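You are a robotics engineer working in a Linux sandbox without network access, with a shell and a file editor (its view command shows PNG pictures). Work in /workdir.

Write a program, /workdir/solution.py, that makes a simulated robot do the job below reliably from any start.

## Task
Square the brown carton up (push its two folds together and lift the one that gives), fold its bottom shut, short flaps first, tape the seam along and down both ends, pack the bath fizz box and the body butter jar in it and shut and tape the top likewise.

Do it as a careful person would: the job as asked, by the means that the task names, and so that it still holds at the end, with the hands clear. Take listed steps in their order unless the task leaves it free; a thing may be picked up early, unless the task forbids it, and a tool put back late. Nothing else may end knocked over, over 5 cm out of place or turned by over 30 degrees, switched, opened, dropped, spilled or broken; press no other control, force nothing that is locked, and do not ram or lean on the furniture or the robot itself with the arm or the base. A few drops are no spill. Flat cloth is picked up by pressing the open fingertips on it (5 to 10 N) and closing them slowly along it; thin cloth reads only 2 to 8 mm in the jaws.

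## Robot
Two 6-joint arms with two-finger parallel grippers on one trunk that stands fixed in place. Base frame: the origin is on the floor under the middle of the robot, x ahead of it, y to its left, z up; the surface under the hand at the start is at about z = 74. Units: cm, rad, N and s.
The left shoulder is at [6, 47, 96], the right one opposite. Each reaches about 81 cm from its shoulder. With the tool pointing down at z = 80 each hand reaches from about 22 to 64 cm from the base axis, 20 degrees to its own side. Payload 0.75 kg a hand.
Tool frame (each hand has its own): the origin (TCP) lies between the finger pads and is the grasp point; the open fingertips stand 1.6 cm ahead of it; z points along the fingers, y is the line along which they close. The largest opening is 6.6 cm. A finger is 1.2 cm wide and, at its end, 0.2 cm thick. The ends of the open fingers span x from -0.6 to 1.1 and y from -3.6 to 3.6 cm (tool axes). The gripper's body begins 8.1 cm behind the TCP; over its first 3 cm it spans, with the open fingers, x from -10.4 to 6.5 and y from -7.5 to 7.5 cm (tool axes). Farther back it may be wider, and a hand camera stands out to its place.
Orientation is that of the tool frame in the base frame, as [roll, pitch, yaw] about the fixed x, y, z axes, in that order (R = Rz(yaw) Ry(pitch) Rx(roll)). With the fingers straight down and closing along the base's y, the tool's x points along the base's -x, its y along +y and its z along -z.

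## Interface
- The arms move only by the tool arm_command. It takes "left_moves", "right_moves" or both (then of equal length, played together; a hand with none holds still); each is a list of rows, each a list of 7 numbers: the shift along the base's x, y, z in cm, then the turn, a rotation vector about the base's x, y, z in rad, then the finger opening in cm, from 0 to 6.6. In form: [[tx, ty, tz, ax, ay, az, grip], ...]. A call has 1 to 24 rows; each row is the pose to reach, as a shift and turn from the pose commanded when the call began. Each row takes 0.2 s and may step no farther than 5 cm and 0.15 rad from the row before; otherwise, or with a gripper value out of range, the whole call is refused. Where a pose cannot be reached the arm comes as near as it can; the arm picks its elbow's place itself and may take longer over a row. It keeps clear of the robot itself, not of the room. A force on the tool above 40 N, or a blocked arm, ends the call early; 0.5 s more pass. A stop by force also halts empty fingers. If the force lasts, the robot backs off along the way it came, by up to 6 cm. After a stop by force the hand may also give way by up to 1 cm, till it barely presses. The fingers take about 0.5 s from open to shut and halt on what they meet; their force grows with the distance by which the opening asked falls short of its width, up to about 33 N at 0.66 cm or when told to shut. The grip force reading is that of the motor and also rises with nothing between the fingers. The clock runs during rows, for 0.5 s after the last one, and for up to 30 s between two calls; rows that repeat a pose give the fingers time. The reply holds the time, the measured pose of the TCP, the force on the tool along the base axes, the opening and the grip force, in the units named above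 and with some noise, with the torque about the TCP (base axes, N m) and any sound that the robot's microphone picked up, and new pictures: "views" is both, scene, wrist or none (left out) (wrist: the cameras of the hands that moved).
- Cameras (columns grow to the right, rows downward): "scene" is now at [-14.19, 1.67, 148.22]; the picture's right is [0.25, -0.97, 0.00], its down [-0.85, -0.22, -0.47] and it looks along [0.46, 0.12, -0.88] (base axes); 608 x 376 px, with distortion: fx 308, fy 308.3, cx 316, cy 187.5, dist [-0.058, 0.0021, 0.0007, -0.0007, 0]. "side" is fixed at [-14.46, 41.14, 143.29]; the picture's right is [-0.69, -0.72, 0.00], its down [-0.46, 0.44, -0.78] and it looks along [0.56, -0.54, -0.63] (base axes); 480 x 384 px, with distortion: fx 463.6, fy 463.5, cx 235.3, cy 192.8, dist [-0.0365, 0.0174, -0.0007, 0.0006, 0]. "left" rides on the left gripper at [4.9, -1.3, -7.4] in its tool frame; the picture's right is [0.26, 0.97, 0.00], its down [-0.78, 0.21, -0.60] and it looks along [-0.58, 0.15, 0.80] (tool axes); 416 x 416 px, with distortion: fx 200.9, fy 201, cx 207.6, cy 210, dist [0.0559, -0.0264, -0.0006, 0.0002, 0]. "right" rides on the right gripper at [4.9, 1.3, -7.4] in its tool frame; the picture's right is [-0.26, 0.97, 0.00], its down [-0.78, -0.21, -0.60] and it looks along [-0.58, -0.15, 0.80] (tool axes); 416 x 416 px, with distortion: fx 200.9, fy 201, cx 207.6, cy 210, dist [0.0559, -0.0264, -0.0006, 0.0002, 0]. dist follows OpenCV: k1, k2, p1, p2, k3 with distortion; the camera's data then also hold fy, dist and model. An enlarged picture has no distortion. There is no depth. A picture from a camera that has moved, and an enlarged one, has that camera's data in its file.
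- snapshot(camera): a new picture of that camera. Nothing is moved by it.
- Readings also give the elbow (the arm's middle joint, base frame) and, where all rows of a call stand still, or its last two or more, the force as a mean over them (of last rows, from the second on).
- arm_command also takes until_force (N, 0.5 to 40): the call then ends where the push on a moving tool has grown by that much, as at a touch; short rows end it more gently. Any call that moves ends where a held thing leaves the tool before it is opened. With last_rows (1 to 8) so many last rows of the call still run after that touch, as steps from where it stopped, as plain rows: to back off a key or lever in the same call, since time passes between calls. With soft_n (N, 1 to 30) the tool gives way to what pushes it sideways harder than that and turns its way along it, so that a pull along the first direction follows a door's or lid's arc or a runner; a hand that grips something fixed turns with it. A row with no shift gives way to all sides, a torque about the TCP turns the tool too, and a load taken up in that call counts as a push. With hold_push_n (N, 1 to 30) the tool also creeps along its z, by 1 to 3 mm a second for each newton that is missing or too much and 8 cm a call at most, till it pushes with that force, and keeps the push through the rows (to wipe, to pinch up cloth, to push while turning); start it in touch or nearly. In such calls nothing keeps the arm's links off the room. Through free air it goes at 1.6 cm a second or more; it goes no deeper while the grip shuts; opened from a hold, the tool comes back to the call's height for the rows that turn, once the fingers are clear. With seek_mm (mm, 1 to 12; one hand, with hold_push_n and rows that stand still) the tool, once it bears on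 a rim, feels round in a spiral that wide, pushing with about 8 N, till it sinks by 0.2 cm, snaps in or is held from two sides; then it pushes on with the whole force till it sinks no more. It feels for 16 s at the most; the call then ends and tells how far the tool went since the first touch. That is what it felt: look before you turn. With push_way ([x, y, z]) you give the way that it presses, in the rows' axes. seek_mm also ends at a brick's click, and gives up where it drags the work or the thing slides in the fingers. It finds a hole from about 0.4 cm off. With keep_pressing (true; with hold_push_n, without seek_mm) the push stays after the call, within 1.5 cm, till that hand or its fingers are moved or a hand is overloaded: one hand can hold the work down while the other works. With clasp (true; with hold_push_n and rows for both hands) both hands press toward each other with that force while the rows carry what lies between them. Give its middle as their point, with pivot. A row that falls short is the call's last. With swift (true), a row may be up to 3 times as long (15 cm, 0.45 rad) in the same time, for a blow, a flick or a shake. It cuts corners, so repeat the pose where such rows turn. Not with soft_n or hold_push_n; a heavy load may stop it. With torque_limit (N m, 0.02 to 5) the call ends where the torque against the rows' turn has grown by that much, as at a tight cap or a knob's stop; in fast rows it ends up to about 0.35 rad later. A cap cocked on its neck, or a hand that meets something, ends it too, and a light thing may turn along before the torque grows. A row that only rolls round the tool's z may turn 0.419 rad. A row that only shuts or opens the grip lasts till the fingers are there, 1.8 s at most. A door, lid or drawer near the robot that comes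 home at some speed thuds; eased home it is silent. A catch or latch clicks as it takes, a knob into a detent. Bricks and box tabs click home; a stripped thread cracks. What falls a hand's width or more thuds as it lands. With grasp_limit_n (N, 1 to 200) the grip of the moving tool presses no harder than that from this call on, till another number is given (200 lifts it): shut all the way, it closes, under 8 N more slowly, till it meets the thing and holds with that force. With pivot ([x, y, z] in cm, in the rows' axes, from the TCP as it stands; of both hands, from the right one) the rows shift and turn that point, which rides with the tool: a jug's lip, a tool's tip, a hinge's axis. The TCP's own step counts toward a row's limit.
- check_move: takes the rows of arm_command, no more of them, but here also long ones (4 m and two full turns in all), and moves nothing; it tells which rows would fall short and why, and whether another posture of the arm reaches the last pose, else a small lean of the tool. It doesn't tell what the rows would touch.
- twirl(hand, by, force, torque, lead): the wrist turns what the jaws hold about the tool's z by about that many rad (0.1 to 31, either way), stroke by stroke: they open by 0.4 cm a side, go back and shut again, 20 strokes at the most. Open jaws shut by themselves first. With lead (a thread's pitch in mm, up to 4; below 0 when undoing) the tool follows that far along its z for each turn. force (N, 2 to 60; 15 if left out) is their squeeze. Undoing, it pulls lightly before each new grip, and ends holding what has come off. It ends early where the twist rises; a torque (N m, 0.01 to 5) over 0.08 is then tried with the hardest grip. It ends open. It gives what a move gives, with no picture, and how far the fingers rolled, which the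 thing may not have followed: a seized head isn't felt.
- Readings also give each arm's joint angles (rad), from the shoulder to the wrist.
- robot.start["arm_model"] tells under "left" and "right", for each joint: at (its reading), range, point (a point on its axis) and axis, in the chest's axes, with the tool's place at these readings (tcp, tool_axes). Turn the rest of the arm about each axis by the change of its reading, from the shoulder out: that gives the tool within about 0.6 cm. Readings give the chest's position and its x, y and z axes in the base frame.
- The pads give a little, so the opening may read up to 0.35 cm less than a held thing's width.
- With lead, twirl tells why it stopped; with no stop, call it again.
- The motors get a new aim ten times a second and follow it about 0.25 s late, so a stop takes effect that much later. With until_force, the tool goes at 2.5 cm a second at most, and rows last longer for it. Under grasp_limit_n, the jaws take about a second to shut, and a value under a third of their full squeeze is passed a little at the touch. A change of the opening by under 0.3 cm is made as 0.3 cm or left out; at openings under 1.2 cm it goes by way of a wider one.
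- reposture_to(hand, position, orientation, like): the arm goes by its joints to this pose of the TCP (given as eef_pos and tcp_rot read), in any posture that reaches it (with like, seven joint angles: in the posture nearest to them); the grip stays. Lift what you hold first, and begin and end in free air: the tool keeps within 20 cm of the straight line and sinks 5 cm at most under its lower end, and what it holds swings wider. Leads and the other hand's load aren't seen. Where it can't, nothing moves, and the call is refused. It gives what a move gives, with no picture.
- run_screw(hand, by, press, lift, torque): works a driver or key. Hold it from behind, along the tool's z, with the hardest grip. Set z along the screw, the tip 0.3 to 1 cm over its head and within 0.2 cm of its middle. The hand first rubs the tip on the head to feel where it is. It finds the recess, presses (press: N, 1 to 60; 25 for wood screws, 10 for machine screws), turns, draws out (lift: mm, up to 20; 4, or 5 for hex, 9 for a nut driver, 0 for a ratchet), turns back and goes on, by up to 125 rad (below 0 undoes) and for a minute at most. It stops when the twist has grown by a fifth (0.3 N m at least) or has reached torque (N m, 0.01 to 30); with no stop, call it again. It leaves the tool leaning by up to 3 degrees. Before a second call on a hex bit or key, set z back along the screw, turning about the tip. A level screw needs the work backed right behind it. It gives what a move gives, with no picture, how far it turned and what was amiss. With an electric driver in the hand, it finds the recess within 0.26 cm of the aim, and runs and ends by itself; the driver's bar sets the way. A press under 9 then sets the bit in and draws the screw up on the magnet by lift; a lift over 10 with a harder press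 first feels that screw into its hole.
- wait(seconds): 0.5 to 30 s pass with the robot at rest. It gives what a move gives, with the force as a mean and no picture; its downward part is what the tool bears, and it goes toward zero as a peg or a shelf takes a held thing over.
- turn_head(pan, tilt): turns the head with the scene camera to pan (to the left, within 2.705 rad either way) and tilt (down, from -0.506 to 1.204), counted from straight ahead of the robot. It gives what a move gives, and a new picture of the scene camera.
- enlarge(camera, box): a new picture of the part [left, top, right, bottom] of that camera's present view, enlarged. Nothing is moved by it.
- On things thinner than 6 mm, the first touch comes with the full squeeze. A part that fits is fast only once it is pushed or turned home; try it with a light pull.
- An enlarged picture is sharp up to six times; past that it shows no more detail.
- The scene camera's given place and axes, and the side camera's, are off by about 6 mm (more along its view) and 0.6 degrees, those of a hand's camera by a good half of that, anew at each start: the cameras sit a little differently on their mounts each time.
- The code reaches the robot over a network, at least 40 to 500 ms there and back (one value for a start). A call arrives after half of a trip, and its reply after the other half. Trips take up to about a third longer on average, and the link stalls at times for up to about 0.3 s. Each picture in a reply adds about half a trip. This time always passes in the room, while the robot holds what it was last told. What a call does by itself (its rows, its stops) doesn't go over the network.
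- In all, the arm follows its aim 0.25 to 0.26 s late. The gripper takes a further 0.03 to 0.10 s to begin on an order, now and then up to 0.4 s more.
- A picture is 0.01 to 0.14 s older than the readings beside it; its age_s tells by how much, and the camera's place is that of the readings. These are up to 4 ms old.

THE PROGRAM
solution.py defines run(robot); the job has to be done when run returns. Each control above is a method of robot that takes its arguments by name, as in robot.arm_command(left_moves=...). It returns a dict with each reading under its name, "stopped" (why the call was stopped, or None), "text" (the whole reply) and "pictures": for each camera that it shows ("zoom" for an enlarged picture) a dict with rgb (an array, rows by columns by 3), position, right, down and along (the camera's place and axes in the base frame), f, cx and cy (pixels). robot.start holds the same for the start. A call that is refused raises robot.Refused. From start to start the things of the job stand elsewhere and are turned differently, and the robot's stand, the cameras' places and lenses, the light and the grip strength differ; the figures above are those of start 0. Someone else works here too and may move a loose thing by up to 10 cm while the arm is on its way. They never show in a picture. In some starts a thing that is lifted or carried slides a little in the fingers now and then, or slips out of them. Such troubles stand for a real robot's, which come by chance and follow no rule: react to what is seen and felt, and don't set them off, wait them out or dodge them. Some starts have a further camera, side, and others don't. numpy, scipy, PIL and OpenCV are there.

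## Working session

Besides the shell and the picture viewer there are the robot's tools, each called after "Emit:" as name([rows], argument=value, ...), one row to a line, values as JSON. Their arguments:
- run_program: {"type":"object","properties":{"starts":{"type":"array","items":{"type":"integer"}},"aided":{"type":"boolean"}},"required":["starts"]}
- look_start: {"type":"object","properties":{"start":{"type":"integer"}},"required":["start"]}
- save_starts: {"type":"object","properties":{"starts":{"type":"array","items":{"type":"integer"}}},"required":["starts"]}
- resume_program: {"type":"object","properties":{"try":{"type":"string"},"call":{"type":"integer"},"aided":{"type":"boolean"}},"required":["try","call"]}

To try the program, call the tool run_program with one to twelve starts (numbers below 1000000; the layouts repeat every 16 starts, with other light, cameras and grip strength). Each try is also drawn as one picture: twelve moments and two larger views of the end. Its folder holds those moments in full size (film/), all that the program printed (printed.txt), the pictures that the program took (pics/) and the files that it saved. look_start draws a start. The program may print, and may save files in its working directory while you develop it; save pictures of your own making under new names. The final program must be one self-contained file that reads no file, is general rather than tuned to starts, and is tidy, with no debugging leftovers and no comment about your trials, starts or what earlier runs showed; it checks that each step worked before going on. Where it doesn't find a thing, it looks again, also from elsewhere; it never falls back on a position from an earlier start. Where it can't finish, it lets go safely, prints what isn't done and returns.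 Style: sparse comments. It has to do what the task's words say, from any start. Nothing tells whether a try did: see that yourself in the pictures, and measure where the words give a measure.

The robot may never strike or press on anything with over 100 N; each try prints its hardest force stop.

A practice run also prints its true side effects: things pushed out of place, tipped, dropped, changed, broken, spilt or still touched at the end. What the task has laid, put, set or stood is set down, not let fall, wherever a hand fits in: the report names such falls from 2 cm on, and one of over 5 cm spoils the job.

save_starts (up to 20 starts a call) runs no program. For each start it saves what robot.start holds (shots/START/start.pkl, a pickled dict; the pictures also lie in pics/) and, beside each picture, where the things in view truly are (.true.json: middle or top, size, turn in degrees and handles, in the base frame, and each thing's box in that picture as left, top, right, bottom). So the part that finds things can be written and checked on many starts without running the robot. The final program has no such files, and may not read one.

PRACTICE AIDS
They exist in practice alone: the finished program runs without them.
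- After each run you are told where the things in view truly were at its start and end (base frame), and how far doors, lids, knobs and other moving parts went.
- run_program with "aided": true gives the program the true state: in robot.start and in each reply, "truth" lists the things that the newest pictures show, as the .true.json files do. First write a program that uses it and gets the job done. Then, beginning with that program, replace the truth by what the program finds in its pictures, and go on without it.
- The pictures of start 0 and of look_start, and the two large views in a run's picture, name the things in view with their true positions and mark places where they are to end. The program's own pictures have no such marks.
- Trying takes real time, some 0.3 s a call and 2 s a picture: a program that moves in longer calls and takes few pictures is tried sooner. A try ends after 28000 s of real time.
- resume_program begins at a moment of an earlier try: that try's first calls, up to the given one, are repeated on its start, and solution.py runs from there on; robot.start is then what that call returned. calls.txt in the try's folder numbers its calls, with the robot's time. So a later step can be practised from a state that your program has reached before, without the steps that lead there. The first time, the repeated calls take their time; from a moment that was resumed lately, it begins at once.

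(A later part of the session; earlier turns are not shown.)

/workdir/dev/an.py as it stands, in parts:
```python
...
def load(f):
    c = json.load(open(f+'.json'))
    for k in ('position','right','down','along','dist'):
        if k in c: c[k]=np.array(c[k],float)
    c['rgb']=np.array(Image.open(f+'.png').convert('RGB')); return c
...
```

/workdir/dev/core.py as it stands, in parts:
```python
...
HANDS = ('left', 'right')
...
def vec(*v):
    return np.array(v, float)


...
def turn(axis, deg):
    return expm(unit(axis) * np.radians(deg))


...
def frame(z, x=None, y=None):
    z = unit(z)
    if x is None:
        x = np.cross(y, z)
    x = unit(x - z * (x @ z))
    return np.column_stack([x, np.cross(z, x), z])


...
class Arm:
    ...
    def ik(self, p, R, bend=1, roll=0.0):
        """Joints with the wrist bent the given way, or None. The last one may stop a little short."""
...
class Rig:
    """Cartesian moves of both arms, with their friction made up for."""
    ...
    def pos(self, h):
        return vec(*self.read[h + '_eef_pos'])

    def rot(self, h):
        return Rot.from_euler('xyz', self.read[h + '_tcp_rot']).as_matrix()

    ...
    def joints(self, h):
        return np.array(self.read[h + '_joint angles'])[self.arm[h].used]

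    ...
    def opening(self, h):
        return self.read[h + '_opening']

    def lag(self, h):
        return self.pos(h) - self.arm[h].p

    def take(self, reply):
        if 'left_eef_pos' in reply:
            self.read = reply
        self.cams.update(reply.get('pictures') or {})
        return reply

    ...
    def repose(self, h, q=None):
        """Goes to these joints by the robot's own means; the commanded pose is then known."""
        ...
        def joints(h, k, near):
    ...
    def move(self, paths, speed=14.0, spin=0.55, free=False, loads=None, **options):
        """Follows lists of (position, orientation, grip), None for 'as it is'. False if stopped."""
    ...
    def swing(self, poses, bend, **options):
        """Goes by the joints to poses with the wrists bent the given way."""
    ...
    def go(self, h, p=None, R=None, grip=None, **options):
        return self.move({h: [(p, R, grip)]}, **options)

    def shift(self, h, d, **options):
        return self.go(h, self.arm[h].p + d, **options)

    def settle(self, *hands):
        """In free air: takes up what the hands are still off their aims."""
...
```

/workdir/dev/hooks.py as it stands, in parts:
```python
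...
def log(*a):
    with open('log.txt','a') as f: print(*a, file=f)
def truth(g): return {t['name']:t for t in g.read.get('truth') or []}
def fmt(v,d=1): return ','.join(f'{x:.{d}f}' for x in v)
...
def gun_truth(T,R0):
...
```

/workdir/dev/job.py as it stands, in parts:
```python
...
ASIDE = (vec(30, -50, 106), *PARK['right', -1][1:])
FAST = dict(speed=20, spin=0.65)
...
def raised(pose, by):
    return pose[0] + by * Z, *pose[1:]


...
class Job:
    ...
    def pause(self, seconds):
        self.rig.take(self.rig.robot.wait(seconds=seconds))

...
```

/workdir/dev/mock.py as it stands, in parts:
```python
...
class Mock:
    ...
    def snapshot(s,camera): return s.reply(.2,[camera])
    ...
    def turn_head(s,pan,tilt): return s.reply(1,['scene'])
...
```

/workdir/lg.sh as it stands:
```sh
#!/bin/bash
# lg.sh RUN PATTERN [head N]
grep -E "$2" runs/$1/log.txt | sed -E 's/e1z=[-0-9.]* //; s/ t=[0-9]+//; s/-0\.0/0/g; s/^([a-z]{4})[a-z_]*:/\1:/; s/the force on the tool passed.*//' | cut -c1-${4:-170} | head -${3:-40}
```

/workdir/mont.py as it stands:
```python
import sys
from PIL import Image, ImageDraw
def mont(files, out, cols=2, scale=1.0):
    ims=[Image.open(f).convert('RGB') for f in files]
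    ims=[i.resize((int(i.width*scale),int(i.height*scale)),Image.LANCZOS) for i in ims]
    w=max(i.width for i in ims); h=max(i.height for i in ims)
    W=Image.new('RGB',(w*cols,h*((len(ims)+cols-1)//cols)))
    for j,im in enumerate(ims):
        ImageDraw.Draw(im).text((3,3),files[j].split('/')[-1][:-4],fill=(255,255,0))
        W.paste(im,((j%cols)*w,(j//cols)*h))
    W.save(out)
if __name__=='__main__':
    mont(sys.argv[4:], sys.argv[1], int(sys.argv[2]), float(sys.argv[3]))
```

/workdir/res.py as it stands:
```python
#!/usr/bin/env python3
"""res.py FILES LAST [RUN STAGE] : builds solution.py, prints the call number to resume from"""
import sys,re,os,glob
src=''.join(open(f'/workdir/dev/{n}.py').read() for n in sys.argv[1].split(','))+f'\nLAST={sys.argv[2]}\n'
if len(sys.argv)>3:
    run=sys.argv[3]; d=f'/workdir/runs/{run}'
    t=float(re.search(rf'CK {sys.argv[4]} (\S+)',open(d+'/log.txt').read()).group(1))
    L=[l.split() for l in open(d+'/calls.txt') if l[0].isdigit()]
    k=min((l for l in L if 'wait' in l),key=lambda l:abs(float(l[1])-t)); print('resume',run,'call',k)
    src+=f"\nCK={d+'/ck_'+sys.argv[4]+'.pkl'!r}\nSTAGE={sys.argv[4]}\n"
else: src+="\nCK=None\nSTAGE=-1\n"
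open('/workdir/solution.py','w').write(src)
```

```bash
cd /workdir && sed -n 420,480p dev/job.py; echo -----; cat dev/e16.py; echo -----; cat dev/e15.py; echo ----; cat dev/e18.py
```

```text
        bank = max(0, np.degrees(np.arcsin(self.held[1][2, 0])) - 5)
        run((-13.5, 1.5, 3, 0, bank), (-14.5, 1.8, 35, 0, bank), (-15, 2, 53), speed=5)
        self.gauge()
        run((-13.2, 0.6, 53))
        self.gauge()
        run((-13, 0.6, 53), (-10.6, 0.2, 53), speed=2)
        run((-10.6, -2, 53))
        run((-10.6, -4, 53))
        run((-11.3, -4.5, 40))
        run((-14, -3, 36))
        run((-15, 4, 35), speed=6)
        self.path('left', steady(1, 3), raised(steady(1, 3), 6))
        self.park('left')
        run((-10, clear - 5, 35, -4, bank), (4, clear, 0, -18, bank), speed=14)
        self.gauge()

    def pack(self, name, tilt, off, u, v, slide):
        """Sets a thing down in the carton with the left hand, which leans back by `tilt`."""
        rig = self.rig
        c, good = self.look(), self.eyes.good(name)
        away = unit((good.top - rig.arm['left'].shoulder) * (1, 1, 0))
        d = turn(Z, 60) @ away if name == 'jar' else heading(good.yaw) * np.sign(heading(good.yaw) @ away)

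        def leaning(way):
            return frame(way * np.sin(np.radians(tilt)) - Z * np.cos(np.radians(tilt)), x=-way)

        p = good.top - 0.6 * Z + off * d
        self.fly({'left': (p + 16 * Z, leaning(d), 6.6)})
        rig.go('left', p + 5 * Z)
        rig.settle('left')
        self.eyes.wrist(name)
        rig.go('left', p, speed=5)
        rig.go('left', grip=0, grasp_limit_n=12)
        self.pause(0.5)
        rig.go('left', vec(p[0], p[1], 95), speed=10)

        def inside(du, dv, up):
            return c.at(u + off + du, v + dv, up - 8.3 + good.height), leaning(c.U), None

        self.path('left', inside(0, 4 - v, 16))
        rig.settle('left')
        self.path('left', inside(0, 0, 6), speed=8)
        self.path('left', inside(0, 0, 0.3), inside(slide, 0, 0), speed=4)
        rig.go('left', grip=min(6.6, rig.opening('left') + 1.2), grasp_limit_n=200)
        self.path('left', inside(0, 0, 6), speed=6)
        self.path('left', inside(-1, 4 - v, 16))
        self.park('left')

    def pack_box(self):
        self.pack('box', 18, 1.8, -2.4, -2.3, -0.8)

    def pack_jar(self):
        self.pack('jar', 30, 0, 6.3, 2, 0.3)


STEPS = ['survey', 'square_up', 'stand_up', 'splay', 'fold', 'take_gun', 'tape', 'return_gun', 'turn_over',
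         'splay', 'pack_box', 'pack_jar', 'fold', 'take_gun', 'tape', 'return_gun']
-----
def byjoints(g,h,*qs):
    for q in qs: g.repose(h,q)
class Gun:
    def __init__(s,g,m):
        s.g=g; s.m=m; s.H=Held(g); s.H.p,s.H.R=g.arm['right'].gun[:2]; s.az=np.degrees(np.arctan2(m.U[1],m.U[0])); s.cam='side' if 'side' in g.cams else 'scene'
    def P(s,u,h,lean,v=0): return s.H.pose(s.m.at(u,v,h),lean,s.az)
    def step(s,tag,*ps,speed=4,pic=None):
        g,m=s.g,s.m
        ok=g.move({'right':[s.P(*p) for p in ps]},speed=speed); cstate(g,tag,('right',))
        t=gun_truth(g,g.rot('right')@s.H.R)
        if t: r=t[0]+t[1]@ROLLER-m.o; log(f'      roller u,v,h={r@m.U:.1f},{r@m.V:.1f},{r[2]:.1f} lean={np.degrees(np.arctan2(t[1][:,0]@m.U,-t[1][2,0])):.0f} axis={fmt(t[1][:,2],2)} T={g.read["right_ft_torque"]} est={fmt((g.pos("right")+g.rot("right")@(s.H.p+s.H.R@ROLLER)-m.o)@np.column_stack([m.U,m.V,Z]))}')
        if pic is not None: zoom(g,s.cam,m.at(pic,0,-1),13); snap(g,'scene')
    def keep(s): s.g.arm['right'].gun=(s.H.p,s.H.R,*s.g.arm['right'].gun[2:]); s.g.arm['right'].rim=s.m.__dict__
def resume_gun(g):
    m=Rim.__new__(Rim); m.__dict__.update(g.arm['right'].rim); snap(g,'scene'); return m,Gun(g,m)
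def first(g):
    snap(g,'scene'); m=Rim(g); G=Gun(g,m); P=G.P; step=G.step
    a=g.arm['right']; p,R,_=P(12,8,0,-20); q=a.ik(p,R,-1); log('q',a.q,q)
    g.shift('right',6*Z); g.swing({'right':(p,R,0)},-1); log(g.joints('right')); snap(g,'scene'); G.H.update('upright')
    g.move({'right':[P(14.5,0,-12,-12),P(14.5,-5,-10)]},speed=10); g.settle('right'); G.H.update('far')
    step('press',(11.5,-5,-10),(9.5,-5,-10),speed=3)
    step('up',(9.5,-2,-10),(10.3,0.3,-10),speed=3)
    step('corner',(10.5,0.9,-10),(9.5,0.9,-8),speed=2)
    step('top',(0.5,0.8,0),pic=5)
    g.shift('left',vec(-1,0,3),speed=4); cstate(g,'left up'); g.shift('left',vec(0,14,4))
    p,R,o=tp(m.at(2,5.3,0),m.long('left',90,35)[1],0)
    g.move({'left':[(p+8*m.V+6*Z,R,o)]},free=True); g.move({'left':[(p+3*Z,R,o)]}); g.move({'left':[(p-0.4*Z,R,o)]},speed=4); cstate(g,'steady')
    step('top',(-9,0.8,5),pic=0); G.keep()
def cut(g):
    m,G=resume_gun(g); step=G.step
    G.cam='scene'
    g.shift('left',-0.4*Z,speed=2)
    step('edge',(-11,1.0,3),(-13,1.2,3),speed=3)
    step('lean',(-14,1,25),(-15,1,62),speed=3)
    G.H.update('leaned'); step('aimed',(-13.2,0.6,62),speed=3); G.H.update('again'); step('aimed',(-13.0,0.6,62),speed=3)
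    for u in (-11.8,-10.6): step(f'in {u}',(u,0.6,62),speed=2)
    for h in (-1,-2.5,-4.5): step(f'down {h}',(-10.6,h,62),speed=3,pic=-11)
    for L,u,h in ((52,-11,-5),(42,-11.5,-5.5)): step(f'tip {L}',(u,h,L),speed=3,pic=-11)
    step('away',(-15,-5,42),speed=3); step('up',(-16,3,35),speed=6,pic=-11)
    g.shift('left',vec(0,0,3)); g.shift('left',vec(0,8,6)); g.move({'right':[G.P(0,7,30),G.P(4,10,0,-18)]}); g.take(g.robot.wait(seconds=3)); zoom(g,'scene',m.c,20); zoom(g,G.cam,m.c,20); news(g)
def held(g):
    m=Rim(g)
    g.move({'right':[m.long('right',f,40,u=3) for f in (15,35,55,75,92)]},speed=6)
    p,R,o=m.hold(-6.5,9); transit(g,m,{'left':(p+1.5*m.V,R,o)})
    for hh,v in ((4,1.5),(1.5,0.5),(0.3,0),(-0.5,0)):
        p,R,o=m.hold(-6.5,hh); g.move({'left':[(p+v*m.V,R,o)]},speed=4); cstate(g,f'hold {hh}')
    g.move({'right':[m.long('right',90,40,u=3,up=3),m.long('right',60,40,u=3,up=9)]},speed=8); cstate(g,'alone')
    transit(g,m,{'right':(vec(30,-30,106),DOWN,5)})
FLIP=turn(Z,180)
def pick(g,gx=4.3):
    head(g,-0.5,0.85); a=g.arm['right']
    t = truth(g).get('red tape gun',{'yaw':10,'handles':[[32.1,-46.3,76.9]]}); G = turn(Z,t['yaw']); o = vec(*t['handles'][0])
    p = o+G@vec(gx,0,-0.2); q=a.ik(p,G@DOWN); q[5]=min(q[5]+np.pi,2.98); R=a.fk(q)[1]
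    g.move({'right':[(p+18*Z,R,5)]},free=True,spin=0.65); g.move({'right':[(p+5*Z,R,5)]}); g.settle('right')
    g.go('right',p,speed=6); g.go('right',grip=0); g.take(g.robot.wait(seconds=0.5))
    H=Held(g,16); H.R=FLIP@H.R; H.p=FLIP@H.p
    for k in (3,3,4,5,9):
        g.shift('right',vec(0,0,k),speed=6); H.measure(f'lift {k}')
    head(g,-0.35,0.85); H.update('lifted'); zoom(g,'scene',g.pos('right'),22); log(H.p,H.R)
    a.gun=(H.p,H.R,p,R)
STAGES=[('longs',None),('held',held),('gun',pick),('first',first),('cut',cut)]
-----
SEEN=set()
def news(g):
    for n,t in truth(g).items():
        if 'carton' not in n and n not in SEEN or 'tape' in n and 'gun' not in n: log('   NEW',{k:v for k,v in t.items() if k!='box'})
        SEEN.add(n)
    for k,v in g.read.items():
        if k not in SEEN and k not in('pictures','truth','text') and not k.startswith(('left_','right_')): log('   KEY',k,str(v)[:150])
        if 'sound' not in k: SEEN.add(k)
def holding(g):
    m=Rim(g)
    g.move({'right':[m.long('right',f,40,u=3) for f in (15,35,55,75,92)]},speed=6)
    p,R,o=m.hold(-6.5,9); transit(g,m,{'left':(p+1.5*m.V,R,o)})
    for hh,v in ((4,1.5),(1.5,0.5),(0.3,0),(-0.5,0)):
        p,R,o=m.hold(-6.5,hh); g.move({'left':[(p+v*m.V,R,o)]},speed=4); cstate(g,f'hold {hh}')
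    g.move({'right':[m.long('right',90,40,u=3,up=3),m.long('right',60,40,u=3,up=9)]},speed=8); cstate(g,'alone'); zoom(g,'scene',m.c,26)
    transit(g,m,{'right':(vec(30,-30,106),DOWN,5)})
    H,p,R=pick_gun(g); head(g,-0.25,0.85); H.update('lifted')
    g.arm['right'].gun=(H.p,H.R,p,R)
def taping(g):
    snap(g,'scene'); m=Rim(g); H=Held(g); az=np.degrees(np.arctan2(m.U[1],m.U[0]))
    if 'mock' not in os.getcwd(): H.p,H.R=g.arm['right'].gun[:2]
    def P(u,h,lean,v=0): return H.pose(m.at(u,v,h),lean,az)
    def step(tag,*ps,speed=4,pic=False):
        ok=g.move({'right':[P(*p) for p in ps]},speed=speed); cstate(g,tag); news(g)
        t=gun_truth(g,g.rot('right')@H.R)
        if t: r=t[0]+t[1]@ROLLER-m.o; log(f'      roller u,v,h={r@m.U:.1f},{r@m.V:.1f},{r[2]:.1f} lean={np.degrees(np.arctan2(t[1][:,0]@m.U,-t[1][2,0])):.0f} axis={fmt(t[1][:,2],2)}')
        if pic: zoom(g,'scene',m.c,24)
    g.move({'right':[P(9,6,-10,-16)]},free=True); snap(g,'scene'); H.update('upright')
    g.move({'right':[P(14.5,0,-12,-12),P(14.5,-5.5,-15)]},speed=10); g.settle('right'); H.update('far')
    step('touch',(11.9,-5.5,-15),speed=2); step('press',(11.4,-5.5,-15),speed=2); snap(g,'right')
    step('up',(11.4,-2.5,-15)); step('up',(11.4,0.5,-12))
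    step('corner',(11.2,1.2,-10),(10.5,1.4,-8),speed=2)
    step('top',(6,1.3,-5),pic=True); step('top',(1.5,1.3,0),pic=True); snap(g,'right')
    g.arm['right'].rim=m.__dict__
STAGES=[('longs',None),('holding',holding),('half',taping)]
def look_from(g,h,eye,target,up=Z):
    """hand camera at eye, looking at target"""
    k=SIDE[h]; C=np.column_stack([[0.26*k,0.97,0],[-0.78,0.21*k,-0.6],[-0.58,0.15*k,0.8]]); a=unit(target-eye); r=unit(np.cross(a,up))
    u,_,vt=np.linalg.svd(np.column_stack([r,np.cross(a,r),a])@C.T); R=u@vt
    return (eye-R@vec(4.9,-1.3*k,-7.4),R,None)
def rest(g):
    m=Rim.__new__(Rim); H=Held(g)
    m.__dict__.update(g.arm['right'].rim); az=np.degrees(np.arctan2(m.U[1],m.U[0])); H.p,H.R=g.arm['right'].gun[:2]
    snap(g,'scene'); H.update('half')
    def P(u,h,lean,v=0): return H.pose(m.at(u,v,h),lean,az)
    def step(tag,*ps,speed=4,pic=False):
        ok=g.move({'right':[P(*p) for p in ps]},speed=speed); cstate(g,tag,('right',)); news(g)
        t=gun_truth(g,g.rot('right')@H.R)
        if t: r=t[0]+t[1]@ROLLER-m.o; log(f'      roller u,v,h={r@m.U:.1f},{r@m.V:.1f},{r[2]:.1f} lean={np.degrees(np.arctan2(t[1][:,0]@m.U,-t[1][2,0])):.0f} axis={fmt(t[1][:,2],2)} q={fmt(g.joints("right"),2)}')
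        if pic: zoom(g,'scene',m.c,24); snap(g,'left')
    g.shift('left',vec(-1,0,3),speed=4); cstate(g,'left up'); g.shift('left',vec(0,20,6)); cstate(g,'left off')
    p,R,_=look_from(g,'left',m.at(4,24,14),m.at(0,0,0),up=-m.V); g.move({'left':[(p,R,6.6)]},free=True); zoom(g,'scene',m.c,24); snap(g,'left')
    step('top',(-4,1.3,3),(-8,1.3,5),pic=True)
    step('top',(-10.3,1.3,5),(-11.5,1.0,5),speed=3,pic=True)
    step('beyond',(-13,1.2,5),(-16,1.2,0),speed=3,pic=True)
    step('lift',(-16,4,-5),speed=3,pic=True)
    step('tilt',(-16,1,-15),(-16,-1,-25),speed=3,pic=True)
    step('tilt',(-17,-2,-32),speed=3,pic=True)
    step('lift',(-17,8,-15),speed=3,pic=True)
STAGES.append(('rest',rest))
----
def roll_over(g,c,yaw,outline,angle,grasp,c1,yaw1,x0,tl_,tr_):
    corners=np.array([(u,0,z) for u in outline[:2] for z in outline[2:]])
    def at(k,up,gap,skew=0):
        A=turn(Z,yaw*(1-k)+yaw1*k); Q=A@turn(Y,angle*k); V=A@Y
        P=vec(*(c[:2]*(1-k)+c1[:2]*k),74+up-(corners@Q[2]).min())+Q@grasp; out={}
        for h,s,x,t,o in (('left',1,-Z,np.interp(k,*tl_),0),('right',-1,Q@x0,np.interp(k,*tr_),6.6)):
            t=np.radians(t); R=frame(-s*V*np.cos(t)+x*np.sin(t),x=x)
            out[h]=(P+s*V*(7.87+gap+0.6*abs(np.sin(t)))+s*skew/2*A@X-TIP*R[:,2],R,o)
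        return out
    def gripped(tag):
        t=cstate(g,tag)
        if t and 'mock' not in os.getcwd(): log('     ',[fmt((g.tip(h)-t.c)@t.R) for h in HANDS],f"lag={(g.lag('left')-g.lag('right'))@t.R[:,2]:.2f}")
        return t
    V=heading(yaw+90)
    g.move({h:[(PARK[h],None,None)] for h in HANDS},speed=18)
    g.swing(at(0,13,7),-1,spin=0.65); log([g.joints(h) for h in HANDS]); both(g,at(0,0,3.5)); g.settle(*HANDS); cstate(g,'beside')
    both(g,at(0,0,0.5),speed=4)
    for gap in np.arange(-0.6,-2.5,-0.4):
        both(g,at(0,0,gap),speed=2); gripped(f'gap {gap:.1f}')
        if (g.lag('left')-g.lag('right'))@V>1.1: break
    both(g,at(0,3,gap),speed=4); gripped('lifted'); n=abs(angle)//10
    for i in range(3,n+1,3):
        both(g,*[at(b/n,3,gap) for b in (i-2,i-1,i)],speed=8); gripped(f'{i}0')
    both(g,at(1,0.2,gap),speed=3); t=gripped('down')
    both(g,at(1,0,gap),at(1,0,3),speed=3); t=cstate(g,'free'); zoom(g,'scene',t.c,26)
    both(g,at(1,15,7)); g.swing({h:(PARK[h],DOWN,6.6) for h in HANDS},1,spin=0.65)
def flip(g):
    c,yaw=pose_now(g,(32,-6,86,-9))
    roll_over(g,c,yaw,(-10.85,10.85,-11.9,4.5),180,vec(0,0,-1.6),vec(38,-4,0),-15,turn(Y,17)@Z,((0,0.1,0.85,1),(30,25,25,48)),((0,1),(-12,20)))
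def fingers(m,h,u,v,hh,lead,o=6.6,tilt=25):
    """Open hand at an end: the inner (lead=1) or outer (-1) fingertip at u,v,hh"""
    e,k=END[h],SIDE[h]; inw=-e*m.U; M=turn(m.U,-k*(24 if e>0 else 12)); t=np.radians(tilt)
    R=frame(inw*np.sin(t)-M@Z*np.cos(t),x=M@(-k*m.V)); across=inw*np.cos(t)+M@Z*np.sin(t)
    return tp(m.at(u,v,hh)-lead*across*o/2,R,o)
def far_short(m,f,lead=0.8):
    a=np.radians(f); r=np.interp(f,(30,100),(5.9,4.6)); A=r*np.sin(a)-0.3*np.cos(a)+lead*np.interp(f,(0,15,45,75),(0,1,1,0)); H=r*np.cos(a)+0.3*np.sin(a)
    return fingers(m,'right',10.68-A,-3,H,1,np.interp(f,(15,60),(1,5.6)))
def near_short(m,f,r=5.9):
    a=np.radians(f); return fingers(m,'left',-10.68+r*np.sin(a)-0.3*np.cos(a),2.5,r*np.cos(a)+0.3*np.sin(a),-1)
def last_long(m,f,u=-6.5,r=None,up=0):
    a=np.radians(f); r=r or np.interp(f,(-50,30,90),(6.2,5.6,4.3)); lean=np.interp(f,(-60,0,75),(32,20,0))
    R=turn(m.U,-lean)@frame(turn(m.V,-np.interp(f,(0,80),(0,30)))@-Z,x=-m.U); y=R[:,1]*np.sign(R[:,1]@m.V)
    return tp(m.at(u,7.7-r*np.sin(a)+0.3*np.cos(a),0.4+up+r*np.cos(a)+0.3*np.sin(a))-3.3*y,R,6.6)
def fold(g):
    m=up_rim(g)
    transit(g,m,{'left':fingers(m,'left',-13,2.5,9,-1),'right':fingers(m,'right',12.7,-6,9.5,1,1)})
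    both(g,{'left':fingers(m,'left',-13,2.5,0.3,-1),'right':fingers(m,'right',12.7,-3,5.9,1,1)}); g.settle(*HANDS); cstate(g,'ready')
    g.move({'left':[fingers(m,'left',-11,2.5,0,-1)]},speed=4)
    for fs in ((0,15,30,45),(60,75,90,100)): g.move({'right':[far_short(m,f) for f in fs]},speed=5); cstate(g,f'far {fs[-1]}')
    g.move({'left':[fingers(m,'left',-11.8,2.5,1,-1),fingers(m,'left',-11.8,2.5,5.9,-1)]},speed=8)
    for fs in ((0,15,30,45),(60,75,90)): g.move({'left':[near_short(m,f) for f in fs]},speed=5); cstate(g,f'near {fs[-1]}')
    zoom(g,'scene',m.c,22)
    for u,hh in ((-3.6,-0.9),(-2.4,-2.0),(-1.4,-3.0)): g.move({'left':[fingers(m,'left',u,2.5,hh,-1)]},speed=4); cstate(g,f'wedge {u}')
    g.move({'right':[fingers(m,'right',7,-3,3,1,5.6),fingers(m,'right',9,-6,10,1,5.6)]},speed=8); cstate(g,'alone'); zoom(g,'scene',m.c,22)
    g.move({'right':[m.long('right',-70,40,r=11,u=3,up=6),m.long('right',-85,40,r=9.5,u=3)]}); g.settle('right')
    for fs in ((-85,-70,-55,-40,-25,-10,0),(15,30,45,60,75,90)):
        g.move({'right':[m.long('right',f,40,u=3) for f in fs]},speed=6); cstate(g,f'right {fs[-1]}')
    g.move({'left':[fingers(m,'left',-2,2.5,0,-1),fingers(m,'left',-3,4,8,-1)]},speed=8); m=up_rim(g,'out')
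    g.move({'left':[last_long(m,-62,r=10,up=6)]},free=True,spin=0.65); g.move({'left':[last_long(m,-75,r=9.5)]})
    for fs in ((-75,-55,-40,-25,-10,0),(15,30,45,60,75,90)):
        g.move({'left':[last_long(m,f) for f in fs]},speed=6); cstate(g,f'left {fs[-1]}')
    g.move({'left':[last_long(m,90,up=-1.2)]},speed=3); cstate(g,'pressed'); zoom(g,'scene',m.c,22)
    g.move({'right':[m.long('right',90,40,u=3,up=3),m.long('right',60,40,u=3,up=12)]},speed=8); cstate(g,'alone')
    transit(g,m,{'right':(vec(30,-30,106),DOWN,5)})
def tape(g):
    m=up_rim(g); G=Gun(g,m); P=G.P; step=G.step; G.cam='scene'
    g.shift('right',6*Z); g.swing({'right':P(12,15,0,-20)},-1); snap(g,'scene'); G.H.update('upright')
    g.move({'right':[P(14.5,4,-10,-12),P(14.5,-4.5,-10)]},speed=10); g.settle('right'); G.H.update('far')
    step('press',(11.5,-4.5,-10),(9.5,-4.5,-10),speed=3,pic=11)
    step('up',(9.5,-2,-10),(10.3,0.3,-10),speed=3)
    step('corner',(10.5,0.9,-10),(9.5,0.9,-8),speed=2)
    step('top',(2,0.8,0),pic=5)
    R=turn(m.U,-40)@frame(turn(m.V,5)@-Z,x=-m.U); S=lambda u,hh: tp(m.at(u,5.3,hh),R,0)
    g.shift('left',vec(0,0,3),speed=6); g.move({'left':[tp(m.at(-6,3,4),frame(turn(m.V,-10)@-Z,x=-m.U),0),S(-5,4),S(1,3)]}); g.move({'left':[S(1,-0.8)]},speed=4); cstate(g,'steady')
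    step('top',(-9,0.8,5),pic=0); step('edge',(-11,1.0,3),(-13,1.2,3),speed=3)
    step('lean',(-14,1.5,25),(-15,2,53),speed=4)
    G.H.update('leaned'); step('aimed',(-13.2,0.6,53),speed=3); G.H.update('again')
    step('in',(-13,0.6,53),(-10.6,0.2,53),speed=2)
    for h in (-2,-4): step(f'down {h}',(-10.6,h,53),speed=3,pic=-11)
    step('tip',(-11.3,-4.5,40),speed=3,pic=-11)
    step('away',(-14,-3,36),speed=3); step('up',(-15,4,35),speed=6,pic=-11)
    g.shift('left',vec(0,0,3)); g.shift('left',vec(0,8,9)); g.move({'right':[G.P(0,10,30),G.P(4,17,0,-18)]}); G.H.update('end'); zoom(g,'scene',m.c,20); G.keep()
STAGES=[('gunback',None),('flip',flip),('splay2',splay2),('packed',pack),('folded',fold),('gun',pick),('taped',tape),('gunback2',gunback)]
```

```bash
cd /workdir && ls runs | tail -40; ./lg.sh 058_start7 '.' 80 220; ls runs/058_start7 runs/058_start7/film
```

```text
037_start44
038_start44
039_start44
040_start44
041_start44
042_start44
043_start44
044_start44
045_start44
046_start0
046_start1
046_start12
046_start13
046_start14
046_start6
046_start7
046_start8
047_start7
048_start7
049_start12
050_start0
050_start6
050_start7
050_start8
051_start6
051_start7
051_start8
052_start14
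052_start6
052_start7
052_start8
053_start14
053_start6
053_start7
053_start8
054_start7
055_start7
056_start7
057_start7
058_start7
== 5 take_gun
take:4 c=34.3,-3.0,85.9 y-15 th=92 F[90 90 90 90] | r 11.7,-35.5,3.5 e=0.1,-0.1,0.1 F=2,0,4 
take:5 c=34.3,-3.0,85.9 y-15 th=92 F[90 90 90 90] | r 11.6,-35.2,-8.6 e=0.0,0.2,0.1 F=3,0,5 
take:6 c=34.3,-3.0,85.9 y-15 th=92 F[90 90 90 90] | r 11.7,-35.4,-8.8 e=0,0,-0.1 F=0,0,5 
take:7 c=34.3,-3.0,85.9 y-15 th=92 F[90 90 90 90] | r 11.7,-35.5,-14.8 e=0.0,-0.1,-0.1 F=3,1,5 
take:8 c=34.3,-3.0,85.9 y-15 th=92 F[90 90 90 90] | r 11.7,-35.6,-14.8 e=0.0,-0.2,-0.1 F=3,-0,8 o=2.2 
take:13 c=34.3,-3.0,85.9 y-15 th=92 F[90 90 90 90] | r 11.7,-35.6,-6.9 e=-0.1,-0.2,-0.2 F=-2,-1,-12 o=2.2 | roller 29.1,-30.1,-13.1 d=-0.9,0.1,-2.6 lean=64 ax=0.44,00,0.90 
take:14 c=34.3,-3.0,85.9 y-15 th=92 F[90 90 90 90] | r 8.8,-36.4,9.2 e=0,-0.2,-0.2 F=1,-0,-12 o=2.2 | roller 21.5,-31.6,-4.3 d=-5.7,-0.8,-9.9 lean=35 ax=0.75,0.21,0.63 
CK 5 280.9
== 6 tape
tape:15 c=34.3,-3.0,85.9 y-15 th=92 F[90 90 90 90] | r 8.7,-36.4,15.2 e=-0.1,-0.2,-0.1 F=1,-0,-12 o=2.2 | roller 21.4,-31.6,1.7 d=0.0,0.0,0.0 lean=35 ax=0.76,0.18,0.63 
tape:16 c=34.3,-3.0,85.9 y-15 th=92 F[90 90 90 90] | r 15.6,-18.1,26.3 e=0.1,-0.1,-0.6 F=-13,-3,-13 o=2.2 | roller 12.2,-19.3,6.9 d=0.3,1.0,-0.7 lean=0 ax=00,-1.00,02 
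tape:17 c=34.3,-3.0,85.9 y-15 th=92 F[90 90 90 90] | r 21.2,2.0,12.2 e=0,0,-1.1 F=-16,-9,-8 o=2.2 | roller 14.4,0.8,-6.3 d=0.1,1.4,-0.7 lean=-10 ax=05,-1.00,00 
tape:18 c=34.3,-3.0,85.9 y-15 th=92 F[90 90 90 90] | r 21.3,2.1,12.5 e=0.2,0.0,-0.8 F=18,10,-3 o=2.2 | roller 14.7,1.1,-6.0 d=0.2,1.2,-0.7 lean=-9 ax=0.00,-1.00,03 
tape:20 c=34.3,-3.0,85.9 y-15 th=92 F[90 90 90 90] | r 17.5,0.9,13.2 e=1.0,-0.9,-0.7 F=28,12,3 o=2.2 | roller 12.1,-1.1,-5.7 d=0.7,-0.2,-0.3 lean=-6 ax=0.04,-1.00,0.01 
tape:21 c=34.3,-3.0,85.9 y-15 th=92 F[90 90 90 90] | r 17.7,1.2,18.2 e=0.5,-0.4,-0.5 F=-20,-15,-16 o=2.2 | roller 12.1,-0.5,-0.6 d=0.9,-0.1,-0.4 lean=-6 ax=0.02,-1.00,0.00  heard=rip
tape:22 c=34.3,-3.0,85.9 y-15 th=92 F[90 90 90 90] | r 16.9,1.0,18.4 e=1.0,-0.8,-1.2 F=32,15,7 o=2.2 | roller 12.2,-0.6,-0.7 d=1.1,0.3,-0.3 lean=-4 ax=05,-1.00,0.02  heard=rip
tape:23 c=33.3,-3.4,85.9 y-19 th=90 F[90 90 90 90] | r 8.1,2.0,20.5 e=1.5,-1.3,0.4 F=19,9,7 o=2.8 | roller 11.7,-2.3,1.3 d=5.5,-2.5,0.3 lean=18 ax=0.34,-0.92,0.17 
tape:24 c=31.5,-2.4,85.9 y-21 th=88 F[88 70 90 90] | l -4.1,-0.4,3.0 e=-0.5,-0.3,0.3 F=-2,-0,-6 | roller 11.5,-2.3,1.4 d=5.1,-2.7,0 lean=15 ax=0.32,-0.94,0.15 
tape:25 c=30.8,-1.1,85.9 y-27 th=90 F[87 50 89 90] | l 3.8,5.4,2.9 e=0,0.1,-0.1 F=-12,9,-2 | roller 11.5,-2.1,1.4 d=4.6,-2.5,-0.2 lean=13 ax=0.35,-0.92,0.14 
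tape:26 c=30.7,-1.3,85.9 y-27 th=90 F[87 50 90 90] | l 3.9,5.4,0.1 e=0,-0.2,0.9 F=0,2,13 | roller 11.5,-2.3,1.5 d=4.5,-2.9,-0.1 lean=13 ax=0.36,-0.92,0.16 
FAILED lution.py", line 510, in path
    self.both(*[{h: pose} for pose in poses], **options)
    ~~~~~~~~~^^^^^^^^^^^^^^^^^^^^^^^^^^^^^^^^^^^^^^^^^^^
  File "solution.py", line 505, in both
    self.rig.move({h: [step[h] for step in steps] for h in steps[0]}, **options)
    ~~~~~~~~~~~~~^^^^^^^^^^^^^^^^^^^^^^^^^^^^^^^^^^^^^^^^^^^^^^^^^^^^^^^^^^^^^^^
  File "solution.py", line 986, in logged
    ok=_move(self,paths,*a,**k); cstate(self,caller(),tuple(paths)); return ok
  File "solution.py", line 256, in move
    rows = self.plan(paths, min(speed, 20), min(spin, 0.65), free, loads or {})
  File "solution.py", line 238, in plan
    for row in self.stretch(dict(q), last, speed, spin, free):
               ~~~~~~~~~~~~^^^^^^^^^^^^^^^^^^^^^^^^^^^^^^^^^^
  File "solution.py", line 227, in stretch
    raise Trouble('a wrist would have to flip over')
<run_path>.Trouble: a wrist would have to flip over
runs/058_start7:
calls.txt
ck_5.pkl
film
film.png
img_000.png
img_001.png
img_002.png
img_003.png
img_004.png
log.txt
look_000.pkl
look_001.pkl
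look_002.pkl
look_003.pkl
look_004.pkl
pics
printed.txt
solution.py
truth.jsonl

runs/058_start7/film:
00_161s.png
01_171s.png
02_181s.png
03_192s.png
04_205s.png
05_217s.png
06_242s.png
07_255s.png
08_266s.png
09_280s.png
10_297s.png
11_308s.png
```

View /workdir/runs/058_start7/film.png

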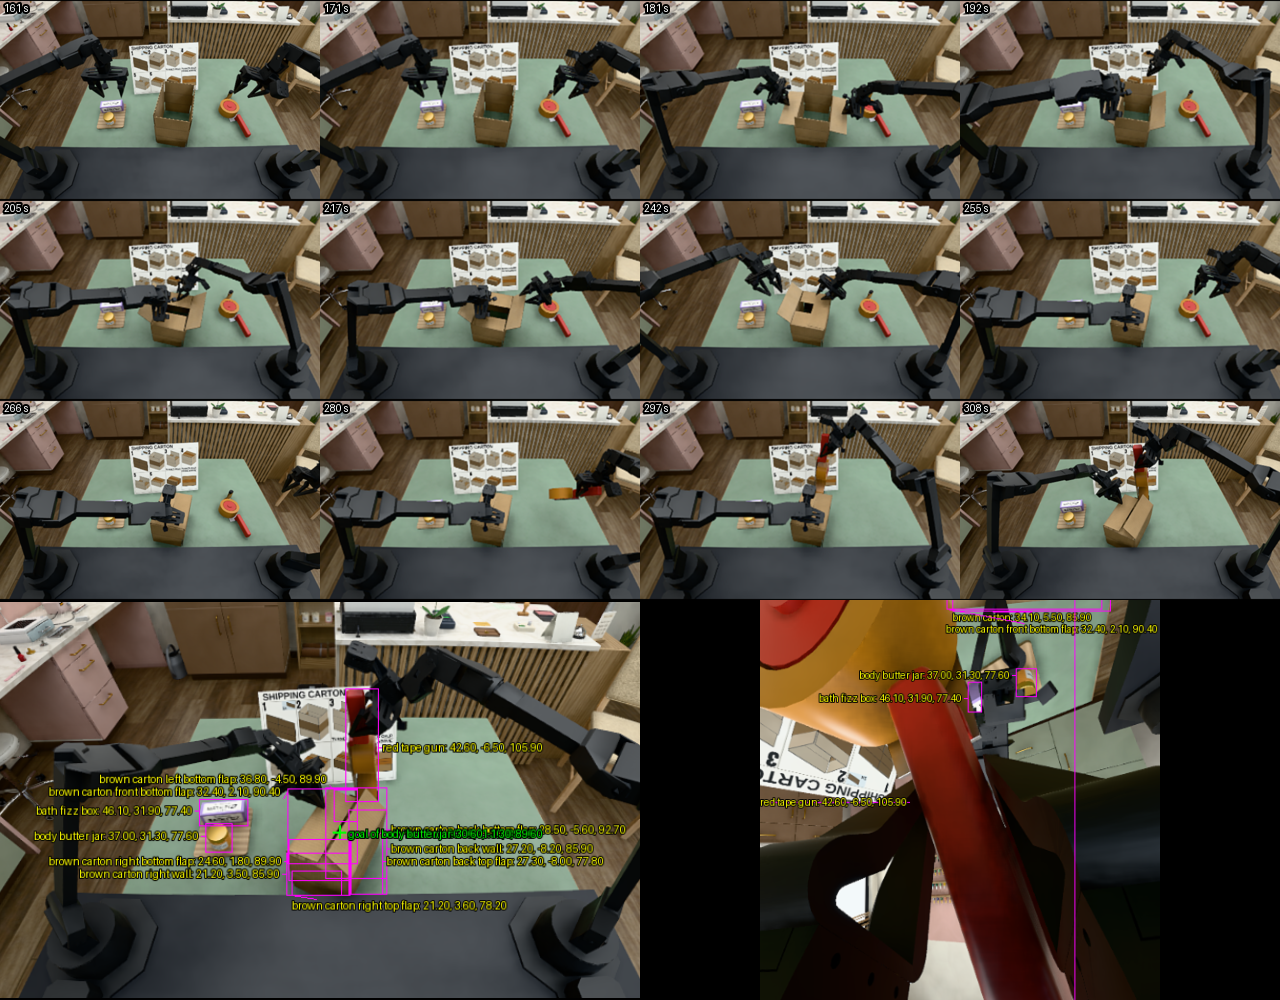

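```bash
cd /workdir && python3 mont.py /tmp/m.png 3 1 runs/058_start7/img_00[1-4].png && cat runs/058_start7/printed.txt | tail -30; cat shots/7/pics/*scene*.true.json | python3 -c "
import json,sys
d=json.load(sys.stdin)
for t in (d if isinstance(d,list) else d.get('things',d)): print(t)" | cut -c1-400
```

```text
FAILED in tape Trouble('a wrist would have to flip over')
{'name': 'brown carton', 'centre': [36.2, 8.2, 74.2], 'size': [21.0, 8.6, 0.4], 'yaw': -105.0, 'tilt': 0, 'foot_top_z': [74.0, 74.3]}
{'name': 'bath fizz box', 'centre': [46.1, 31.9, 77.4], 'size': [12.5, 4.8, 5.0], 'yaw': -83.0, 'tilt': 0, 'foot_top_z': [74.9, 79.9], 'box': [333, 133, 377, 166]}
{'name': 'brown carton inside', 'top': [32.6, 9.1, 81.8], 'size': [19.8, 13.8], 'yaw': -105.0}
{'name': 'body butter jar', 'centre': [37.0, 31.3, 77.6], 'size': [5.7, 5.7, 5.4], 'yaw': -86.0, 'tilt': 0, 'foot_top_z': [74.9, 80.3], 'box': [331, 155, 351, 180]}
{'name': 'brown carton back wall', 'centre': [32.4, -6.3, 75.1], 'moves': 'turns', 'axis': [-0.97, 0.25, 0.0], 'pivot': [29.8, -16.5, 74.9], 'now': 178.0, 'shut_open': [90.0, 0.0], 'box': [409, 213, 494, 290]}
{'name': 'brown carton back top flap', 'centre': [40.3, -8.4, 75.1], 'handles': [[43.2, -9.1, 75.1]], 'moves': 'turns', 'axis': [0.25, 0.97, 0.0], 'pivot': [36.6, -7.4, 75.1], 'now': 0.0, 'shut_open': [90.0, 0.0], 'box': [430, 199, 507, 267]}
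{'name': 'brown carton back bottom flap', 'centre': [24.5, -4.3, 75.1], 'handles': [[20.8, -6.8, 75.1]], 'moves': 'turns', 'axis': [-0.25, -0.97, 0.0], 'pivot': [28.2, -5.3, 75.1], 'now': 0.0, 'shut_open': [90.0, 0.0], 'box': [392, 232, 475, 301]}
{'name': 'brown carton left wall', 'centre': [36.9, 11.1, 74.8], 'moves': 'turns', 'axis': [-0.97, 0.25, 0.0], 'pivot': [35.0, 3.8, 74.9], 'now': 2.0, 'shut_open': [90.0, 0.0], 'box': [370, 183, 427, 231]}
{'name': 'brown carton front top flap', 'centre': [44.0, 6.1, 74.2], 'handles': [[46.9, 5.4, 74.2]], 'moves': 'turns', 'axis': [-0.25, -0.97, 0.0], 'pivot': [40.4, 7.1, 74.2], 'now': 0.0, 'shut_open': [90.0, 0.0], 'box': [427, 200, 444, 214]}
{'name': 'brown carton left top flap', 'centre': [44.4, 9.1, 74.8], 'handles': [[47.3, 8.4, 74.8]], 'moves': 'turns', 'axis': [0.25, 0.97, -0.03], 'pivot': [40.7, 10.1, 74.8], 'now': 0.0, 'shut_open': [90.0, 0.0], 'box': [389, 171, 443, 213]}
{'name': 'brown carton front bottom flap', 'centre': [28.3, 10.2, 74.2], 'handles': [[26.3, 14.3, 74.2]], 'moves': 'turns', 'axis': [0.25, 0.97, 0.0], 'pivot': [32.0, 9.3, 74.2], 'now': 0.0, 'shut_open': [90.0, 0.0], 'box': [352, 213, 409, 266]}
{'name': 'brown carton left bottom flap', 'centre': [29.4, 13.0, 74.8], 'handles': [[26.0, 11.5, 74.9]], 'moves': 'turns', 'axis': [-0.25, -0.97, 0.03], 'pivot': [33.1, 12.1, 74.8], 'now': 0.0, 'shut_open': [90.0, 0.0], 'box': [353, 198, 409, 247]}
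{'name': 'order board', 'centre': [41.3, 31.6, 74.4], 'size': [15.0, 17.0, 0.9], 'yaw': -86.0, 'tilt': 0, 'foot_top_z': [74.0, 74.9], 'box': [314, 146, 378, 194]}
{'name': 'carton leaflet', 'centre': [69.9, 0.7, 87.3], 'size': [42.0, 19.3, 26.5], 'yaw': -85.0, 'tilt': 0, 'foot_top_z': [74.0, 100.5], 'box': [399, 54, 590, 199]}
{'name': 'red tape gun', 'centre': [41.0, -38.0, 76.9], 'size': [30.7, 12.5, 5.8], 'yaw': 10.0, 'tilt': 0, 'foot_top_z': [74.0, 79.8], 'handles': [[32.1, -41.3, 76.9]], 'box': [548, 235, 611, 353]}
```

View /tmp/m.png

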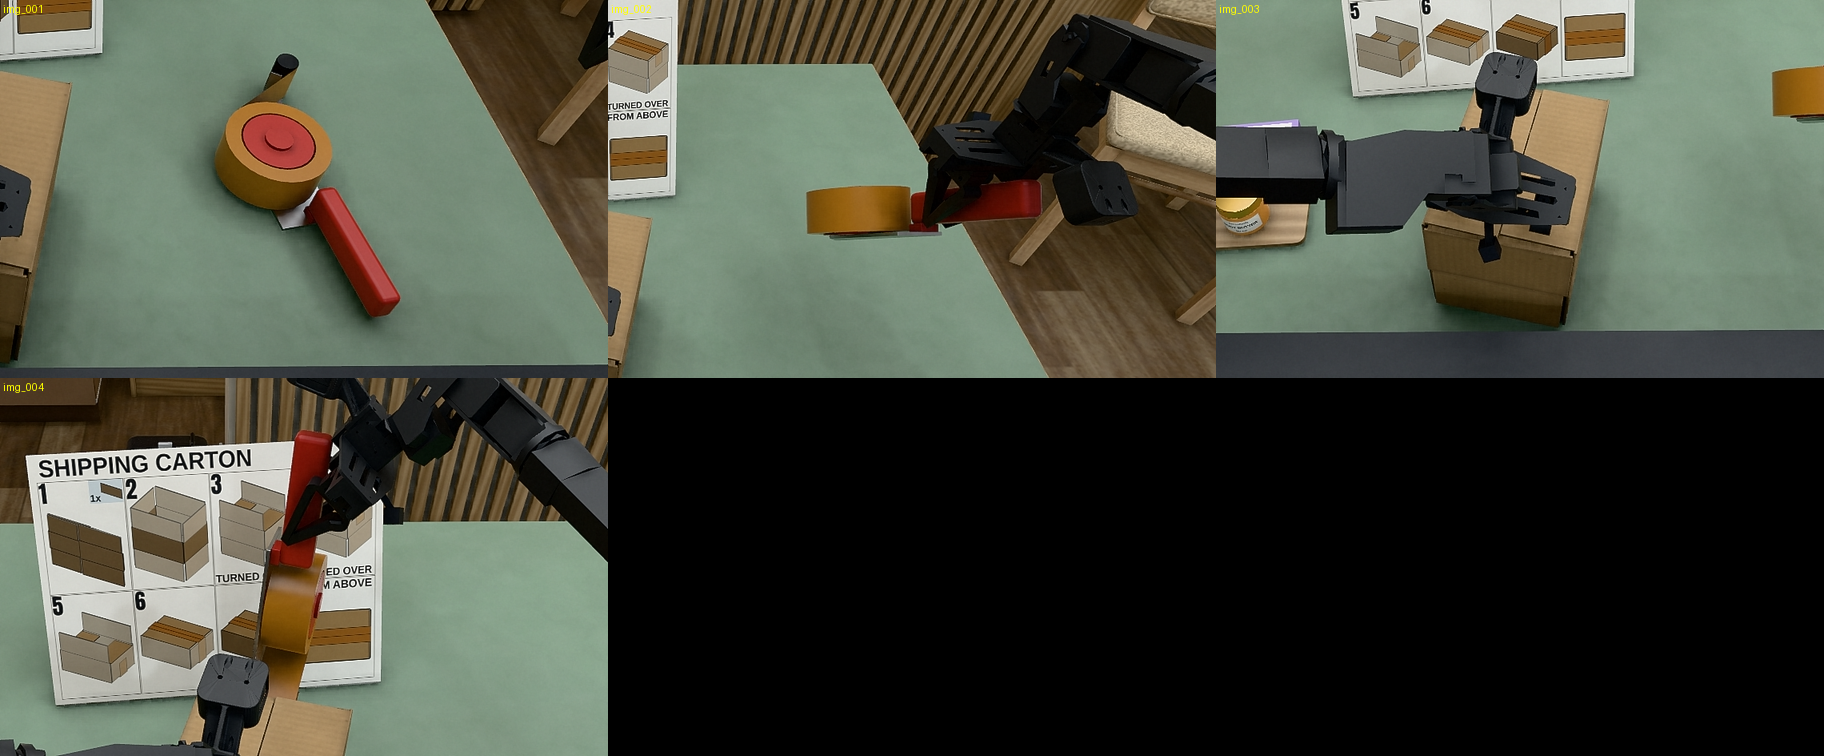

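```bash
cd /workdir && cat dev/mock.py && cat > dev/e19.py <<'E'

def gstate(job,tag,R0):
    g=job.rig; p,R=g.pos('right'),g.rot('right'); m=gun_truth(truth(g),R0)
    if not m: log(tag,'no gun'); return R0
    t=R.T@(m[0]+m[1]@vec(4.3,0,0)-p); z=m[1].T@R[:,2]; y=m[1].T@R[:,1]
    log(f"{tag} t={g.read['clock']:.1f} tcp in gun={fmt(m[1].T@(p-m[0]))} droop={np.degrees(np.arctan2(z[0],-z[2])):.0f} y={fmt(y,2)} gunx={fmt(m[1][:,0],2)} o={g.opening('right'):.2f} gf={g.read['right_gripper_force']} lag={fmt(g.lag('right'))} {g.read['stopped'] or ''}")
    return m[1]
def picks(self):
    rig=self.rig; Rig.move=_move
    for h in HANDS: rig.repose(h)
    rig.swing({'right':ASIDE},-1,**FAST); rig.take(rig.robot.turn_head(pan=-0.4,tilt=0.85)); self.eyes.start=truth(rig)
    for gx,dz,pitch,roll in TRIALS:
        log('--',gx,dz,pitch,roll)
        rig.take(rig.robot.snapshot(camera='scene')); t=truth(rig)['red tape gun']; o,G=vec(*t['handles'][0]),turn(Z,t['yaw'])
        R=G@turn(X,roll)@turn(Y,-pitch)@frame(-Z,x=X); grasp=(o+G@vec(gx,0,dz),R,5.5)
        bend=-1 if rig.arm['right'].ik(*grasp[:2],-1) is not None and abs(rig.arm['right'].ik(*grasp[:2],-1)[3])<2.9 else 1
        rig.swing({'right':raised(grasp,14)},bend,**FAST); rig.move({'right':[raised(grasp,5)]}); rig.settle('right'); rig.move({'right':[grasp]},speed=6)
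        log('q',rig.joints('right'))
        rig.go('right',grip=0); self.pause(0.5); M=gstate(self,'shut',G)
        for k in (2,2,4,6):
            rig.shift('right',k*Z,speed=6); M=gstate(self,f'up {k}',M)
        self.pause(4); M=gstate(self,'wait',M)
        rig.go('right',grasp[0]+0.2*Z,speed=5); M=gstate(self,'down',M); rig.go('right',grip=5.5); rig.shift('right',14*Z)
Job.picks=picks
STEPS=['picks']
TRIALS=[(4.3,-0.2,0,12),(5.3,-0.2,0,12),(5.3,-1.0,0,12),(5.3,0.8,0,12),(4.3,-0.2,20,12),(4.3,-0.2,-15,12)]
E
./res.py core,things,stub,job,hooks,e19 99 && python3 dev/mock.py 7 | tail -5
```

```text
"""Dry run: python3 dev/mock.py START  (ideal arms, static truth)."""
import warnings; warnings.simplefilter("ignore")
import sys,os,pickle,json,copy,runpy,numpy as np
sys.path.insert(0,'/workdir/dev'); os.chdir('/workdir')
from core import *
from lay import L
class Mock:
    class Refused(Exception): pass
    def __init__(s,n):
        s.start=pickle.load(open(f'/workdir/shots/{n%16}/start.pkl','rb'))
        T=dict(L[n%16]); T.setdefault('red tape gun',{'name':'red tape gun','centre':[41,-43,76.9],'yaw':10,'tilt':0,'handles':[[32.1,-46.3,76.9]]})
        s.start['truth']=list(T.values()); s.r={k:v for k,v in s.start.items() if k not in('pictures','arm_model')}; s.r['stopped']=None; s.r['text']=''
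        s.arm={h:Arm(s.start,h) for h in HANDS}; s.q={h:np.array(s.start[h+'_joint angles'])[s.arm[h].used] for h in HANDS}
        s.cmd={h:s.arm[h].fk(s.q[h])[:2] for h in HANDS}; s.trace=[]; s.calls=0
    def put(s,h,p,R,like=None):
        a=s.arm[h]; q=a.nearest(p,R,s.q[h] if like is None else like)
        if q is None: print('MOCK miss',h,p); q=s.q[h]
        if like is None and np.abs(q-s.q[h]).max()>0.45: print('MOCK jump',h,np.round(p),np.round(q,2),np.round(s.q[h],2))
        s.q[h]=q; s.r[h+'_eef_pos']=list(p); s.r[h+'_tcp_rot']=list(Rot.from_matrix(R).as_euler('xyz')); s.r[h+'_joint angles']=list(np.insert(q,2,0))
    def reply(s,dt=0.5,pics=()):
        s.r['clock']+=dt; s.calls+=1; r=dict(s.r); r['pictures']={k:s.start['pictures'].get(k,s.start['pictures']['scene']) for k in pics}; return r
    def arm_command(s,left_moves=None,right_moves=None,**o):
        M={h:m for h,m in(('left',left_moves),('right',right_moves)) if m}; n=len(next(iter(M.values())))
        for i in range(n):
            for h,m in M.items():
                p,R=s.cmd[h]; s.put(h,p+m[i][:3],expm(m[i][3:6])@R); s.r[h+'_opening']=m[i][6]
            s.trace.append((s.calls,dict(s.q),{h:s.r[h+'_opening'] for h in HANDS}))
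        for h,m in M.items(): p,R=s.cmd[h]; s.cmd[h]=(p+m[-1][:3],expm(m[-1][3:6])@R)
        return s.reply(0.2*n+0.7)
    def reposture_to(s,hand,position,orientation,like=None):
        R=Rot.from_euler('xyz',orientation).as_matrix(); s.put(hand,np.array(position),R,np.delete(like,2)); s.cmd[hand]=(np.array(position),R); return s.reply(2)
    def snapshot(s,camera): return s.reply(.2,[camera])
    def enlarge(s,camera,box): return s.reply(.2,['zoom'])
    def turn_head(s,pan,tilt): return s.reply(1,['scene'])
    def wait(s,seconds): return s.reply(seconds)
if __name__=='__main__':
    n=int(sys.argv[1]); m=Mock(n); d=f'/tmp/mock_start{n}'; os.makedirs(d,exist_ok=True); os.chdir(d); os.system('rm -f *')
    try: runpy.run_path('/workdir/solution.py')['run'](m)
    finally:
        print('calls',m.calls,'clock',round(m.r['clock']))
        for h in HANDS:
            Q=np.array([t[1][h] for t in m.trace]); print(h,'qmin',Q.min(0).round(2),'qmax',Q.max(0).round(2))
        for h in HANDS:
            c=sorted({(t[0],round(abs(t[1][h][4]),1)) for t in m.trace if abs(t[1][h][4])<0.27}); c and print(h,'near singular',dict(c[::-1]))
        pickle.dump(m.trace,open('trace.pkl','wb'))
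calls 100 clock 159
left qmin [ 0.26  0.03  1.55 -0.    1.57  0.26] qmax [ 0.26  0.03  1.55 -0.    1.57  0.26]
right qmin [-0.39 -0.37  0.71 -2.91 -1.66 -1.53] qmax [0.97 0.69 2.51 0.23 1.68 2.97]
right near singular {80: np.float64(0.2), 79: np.float64(0.2), 78: np.float64(0.2), 73: np.float64(0.2), 71: np.float64(0.2), 70: np.float64(0.2)}
```

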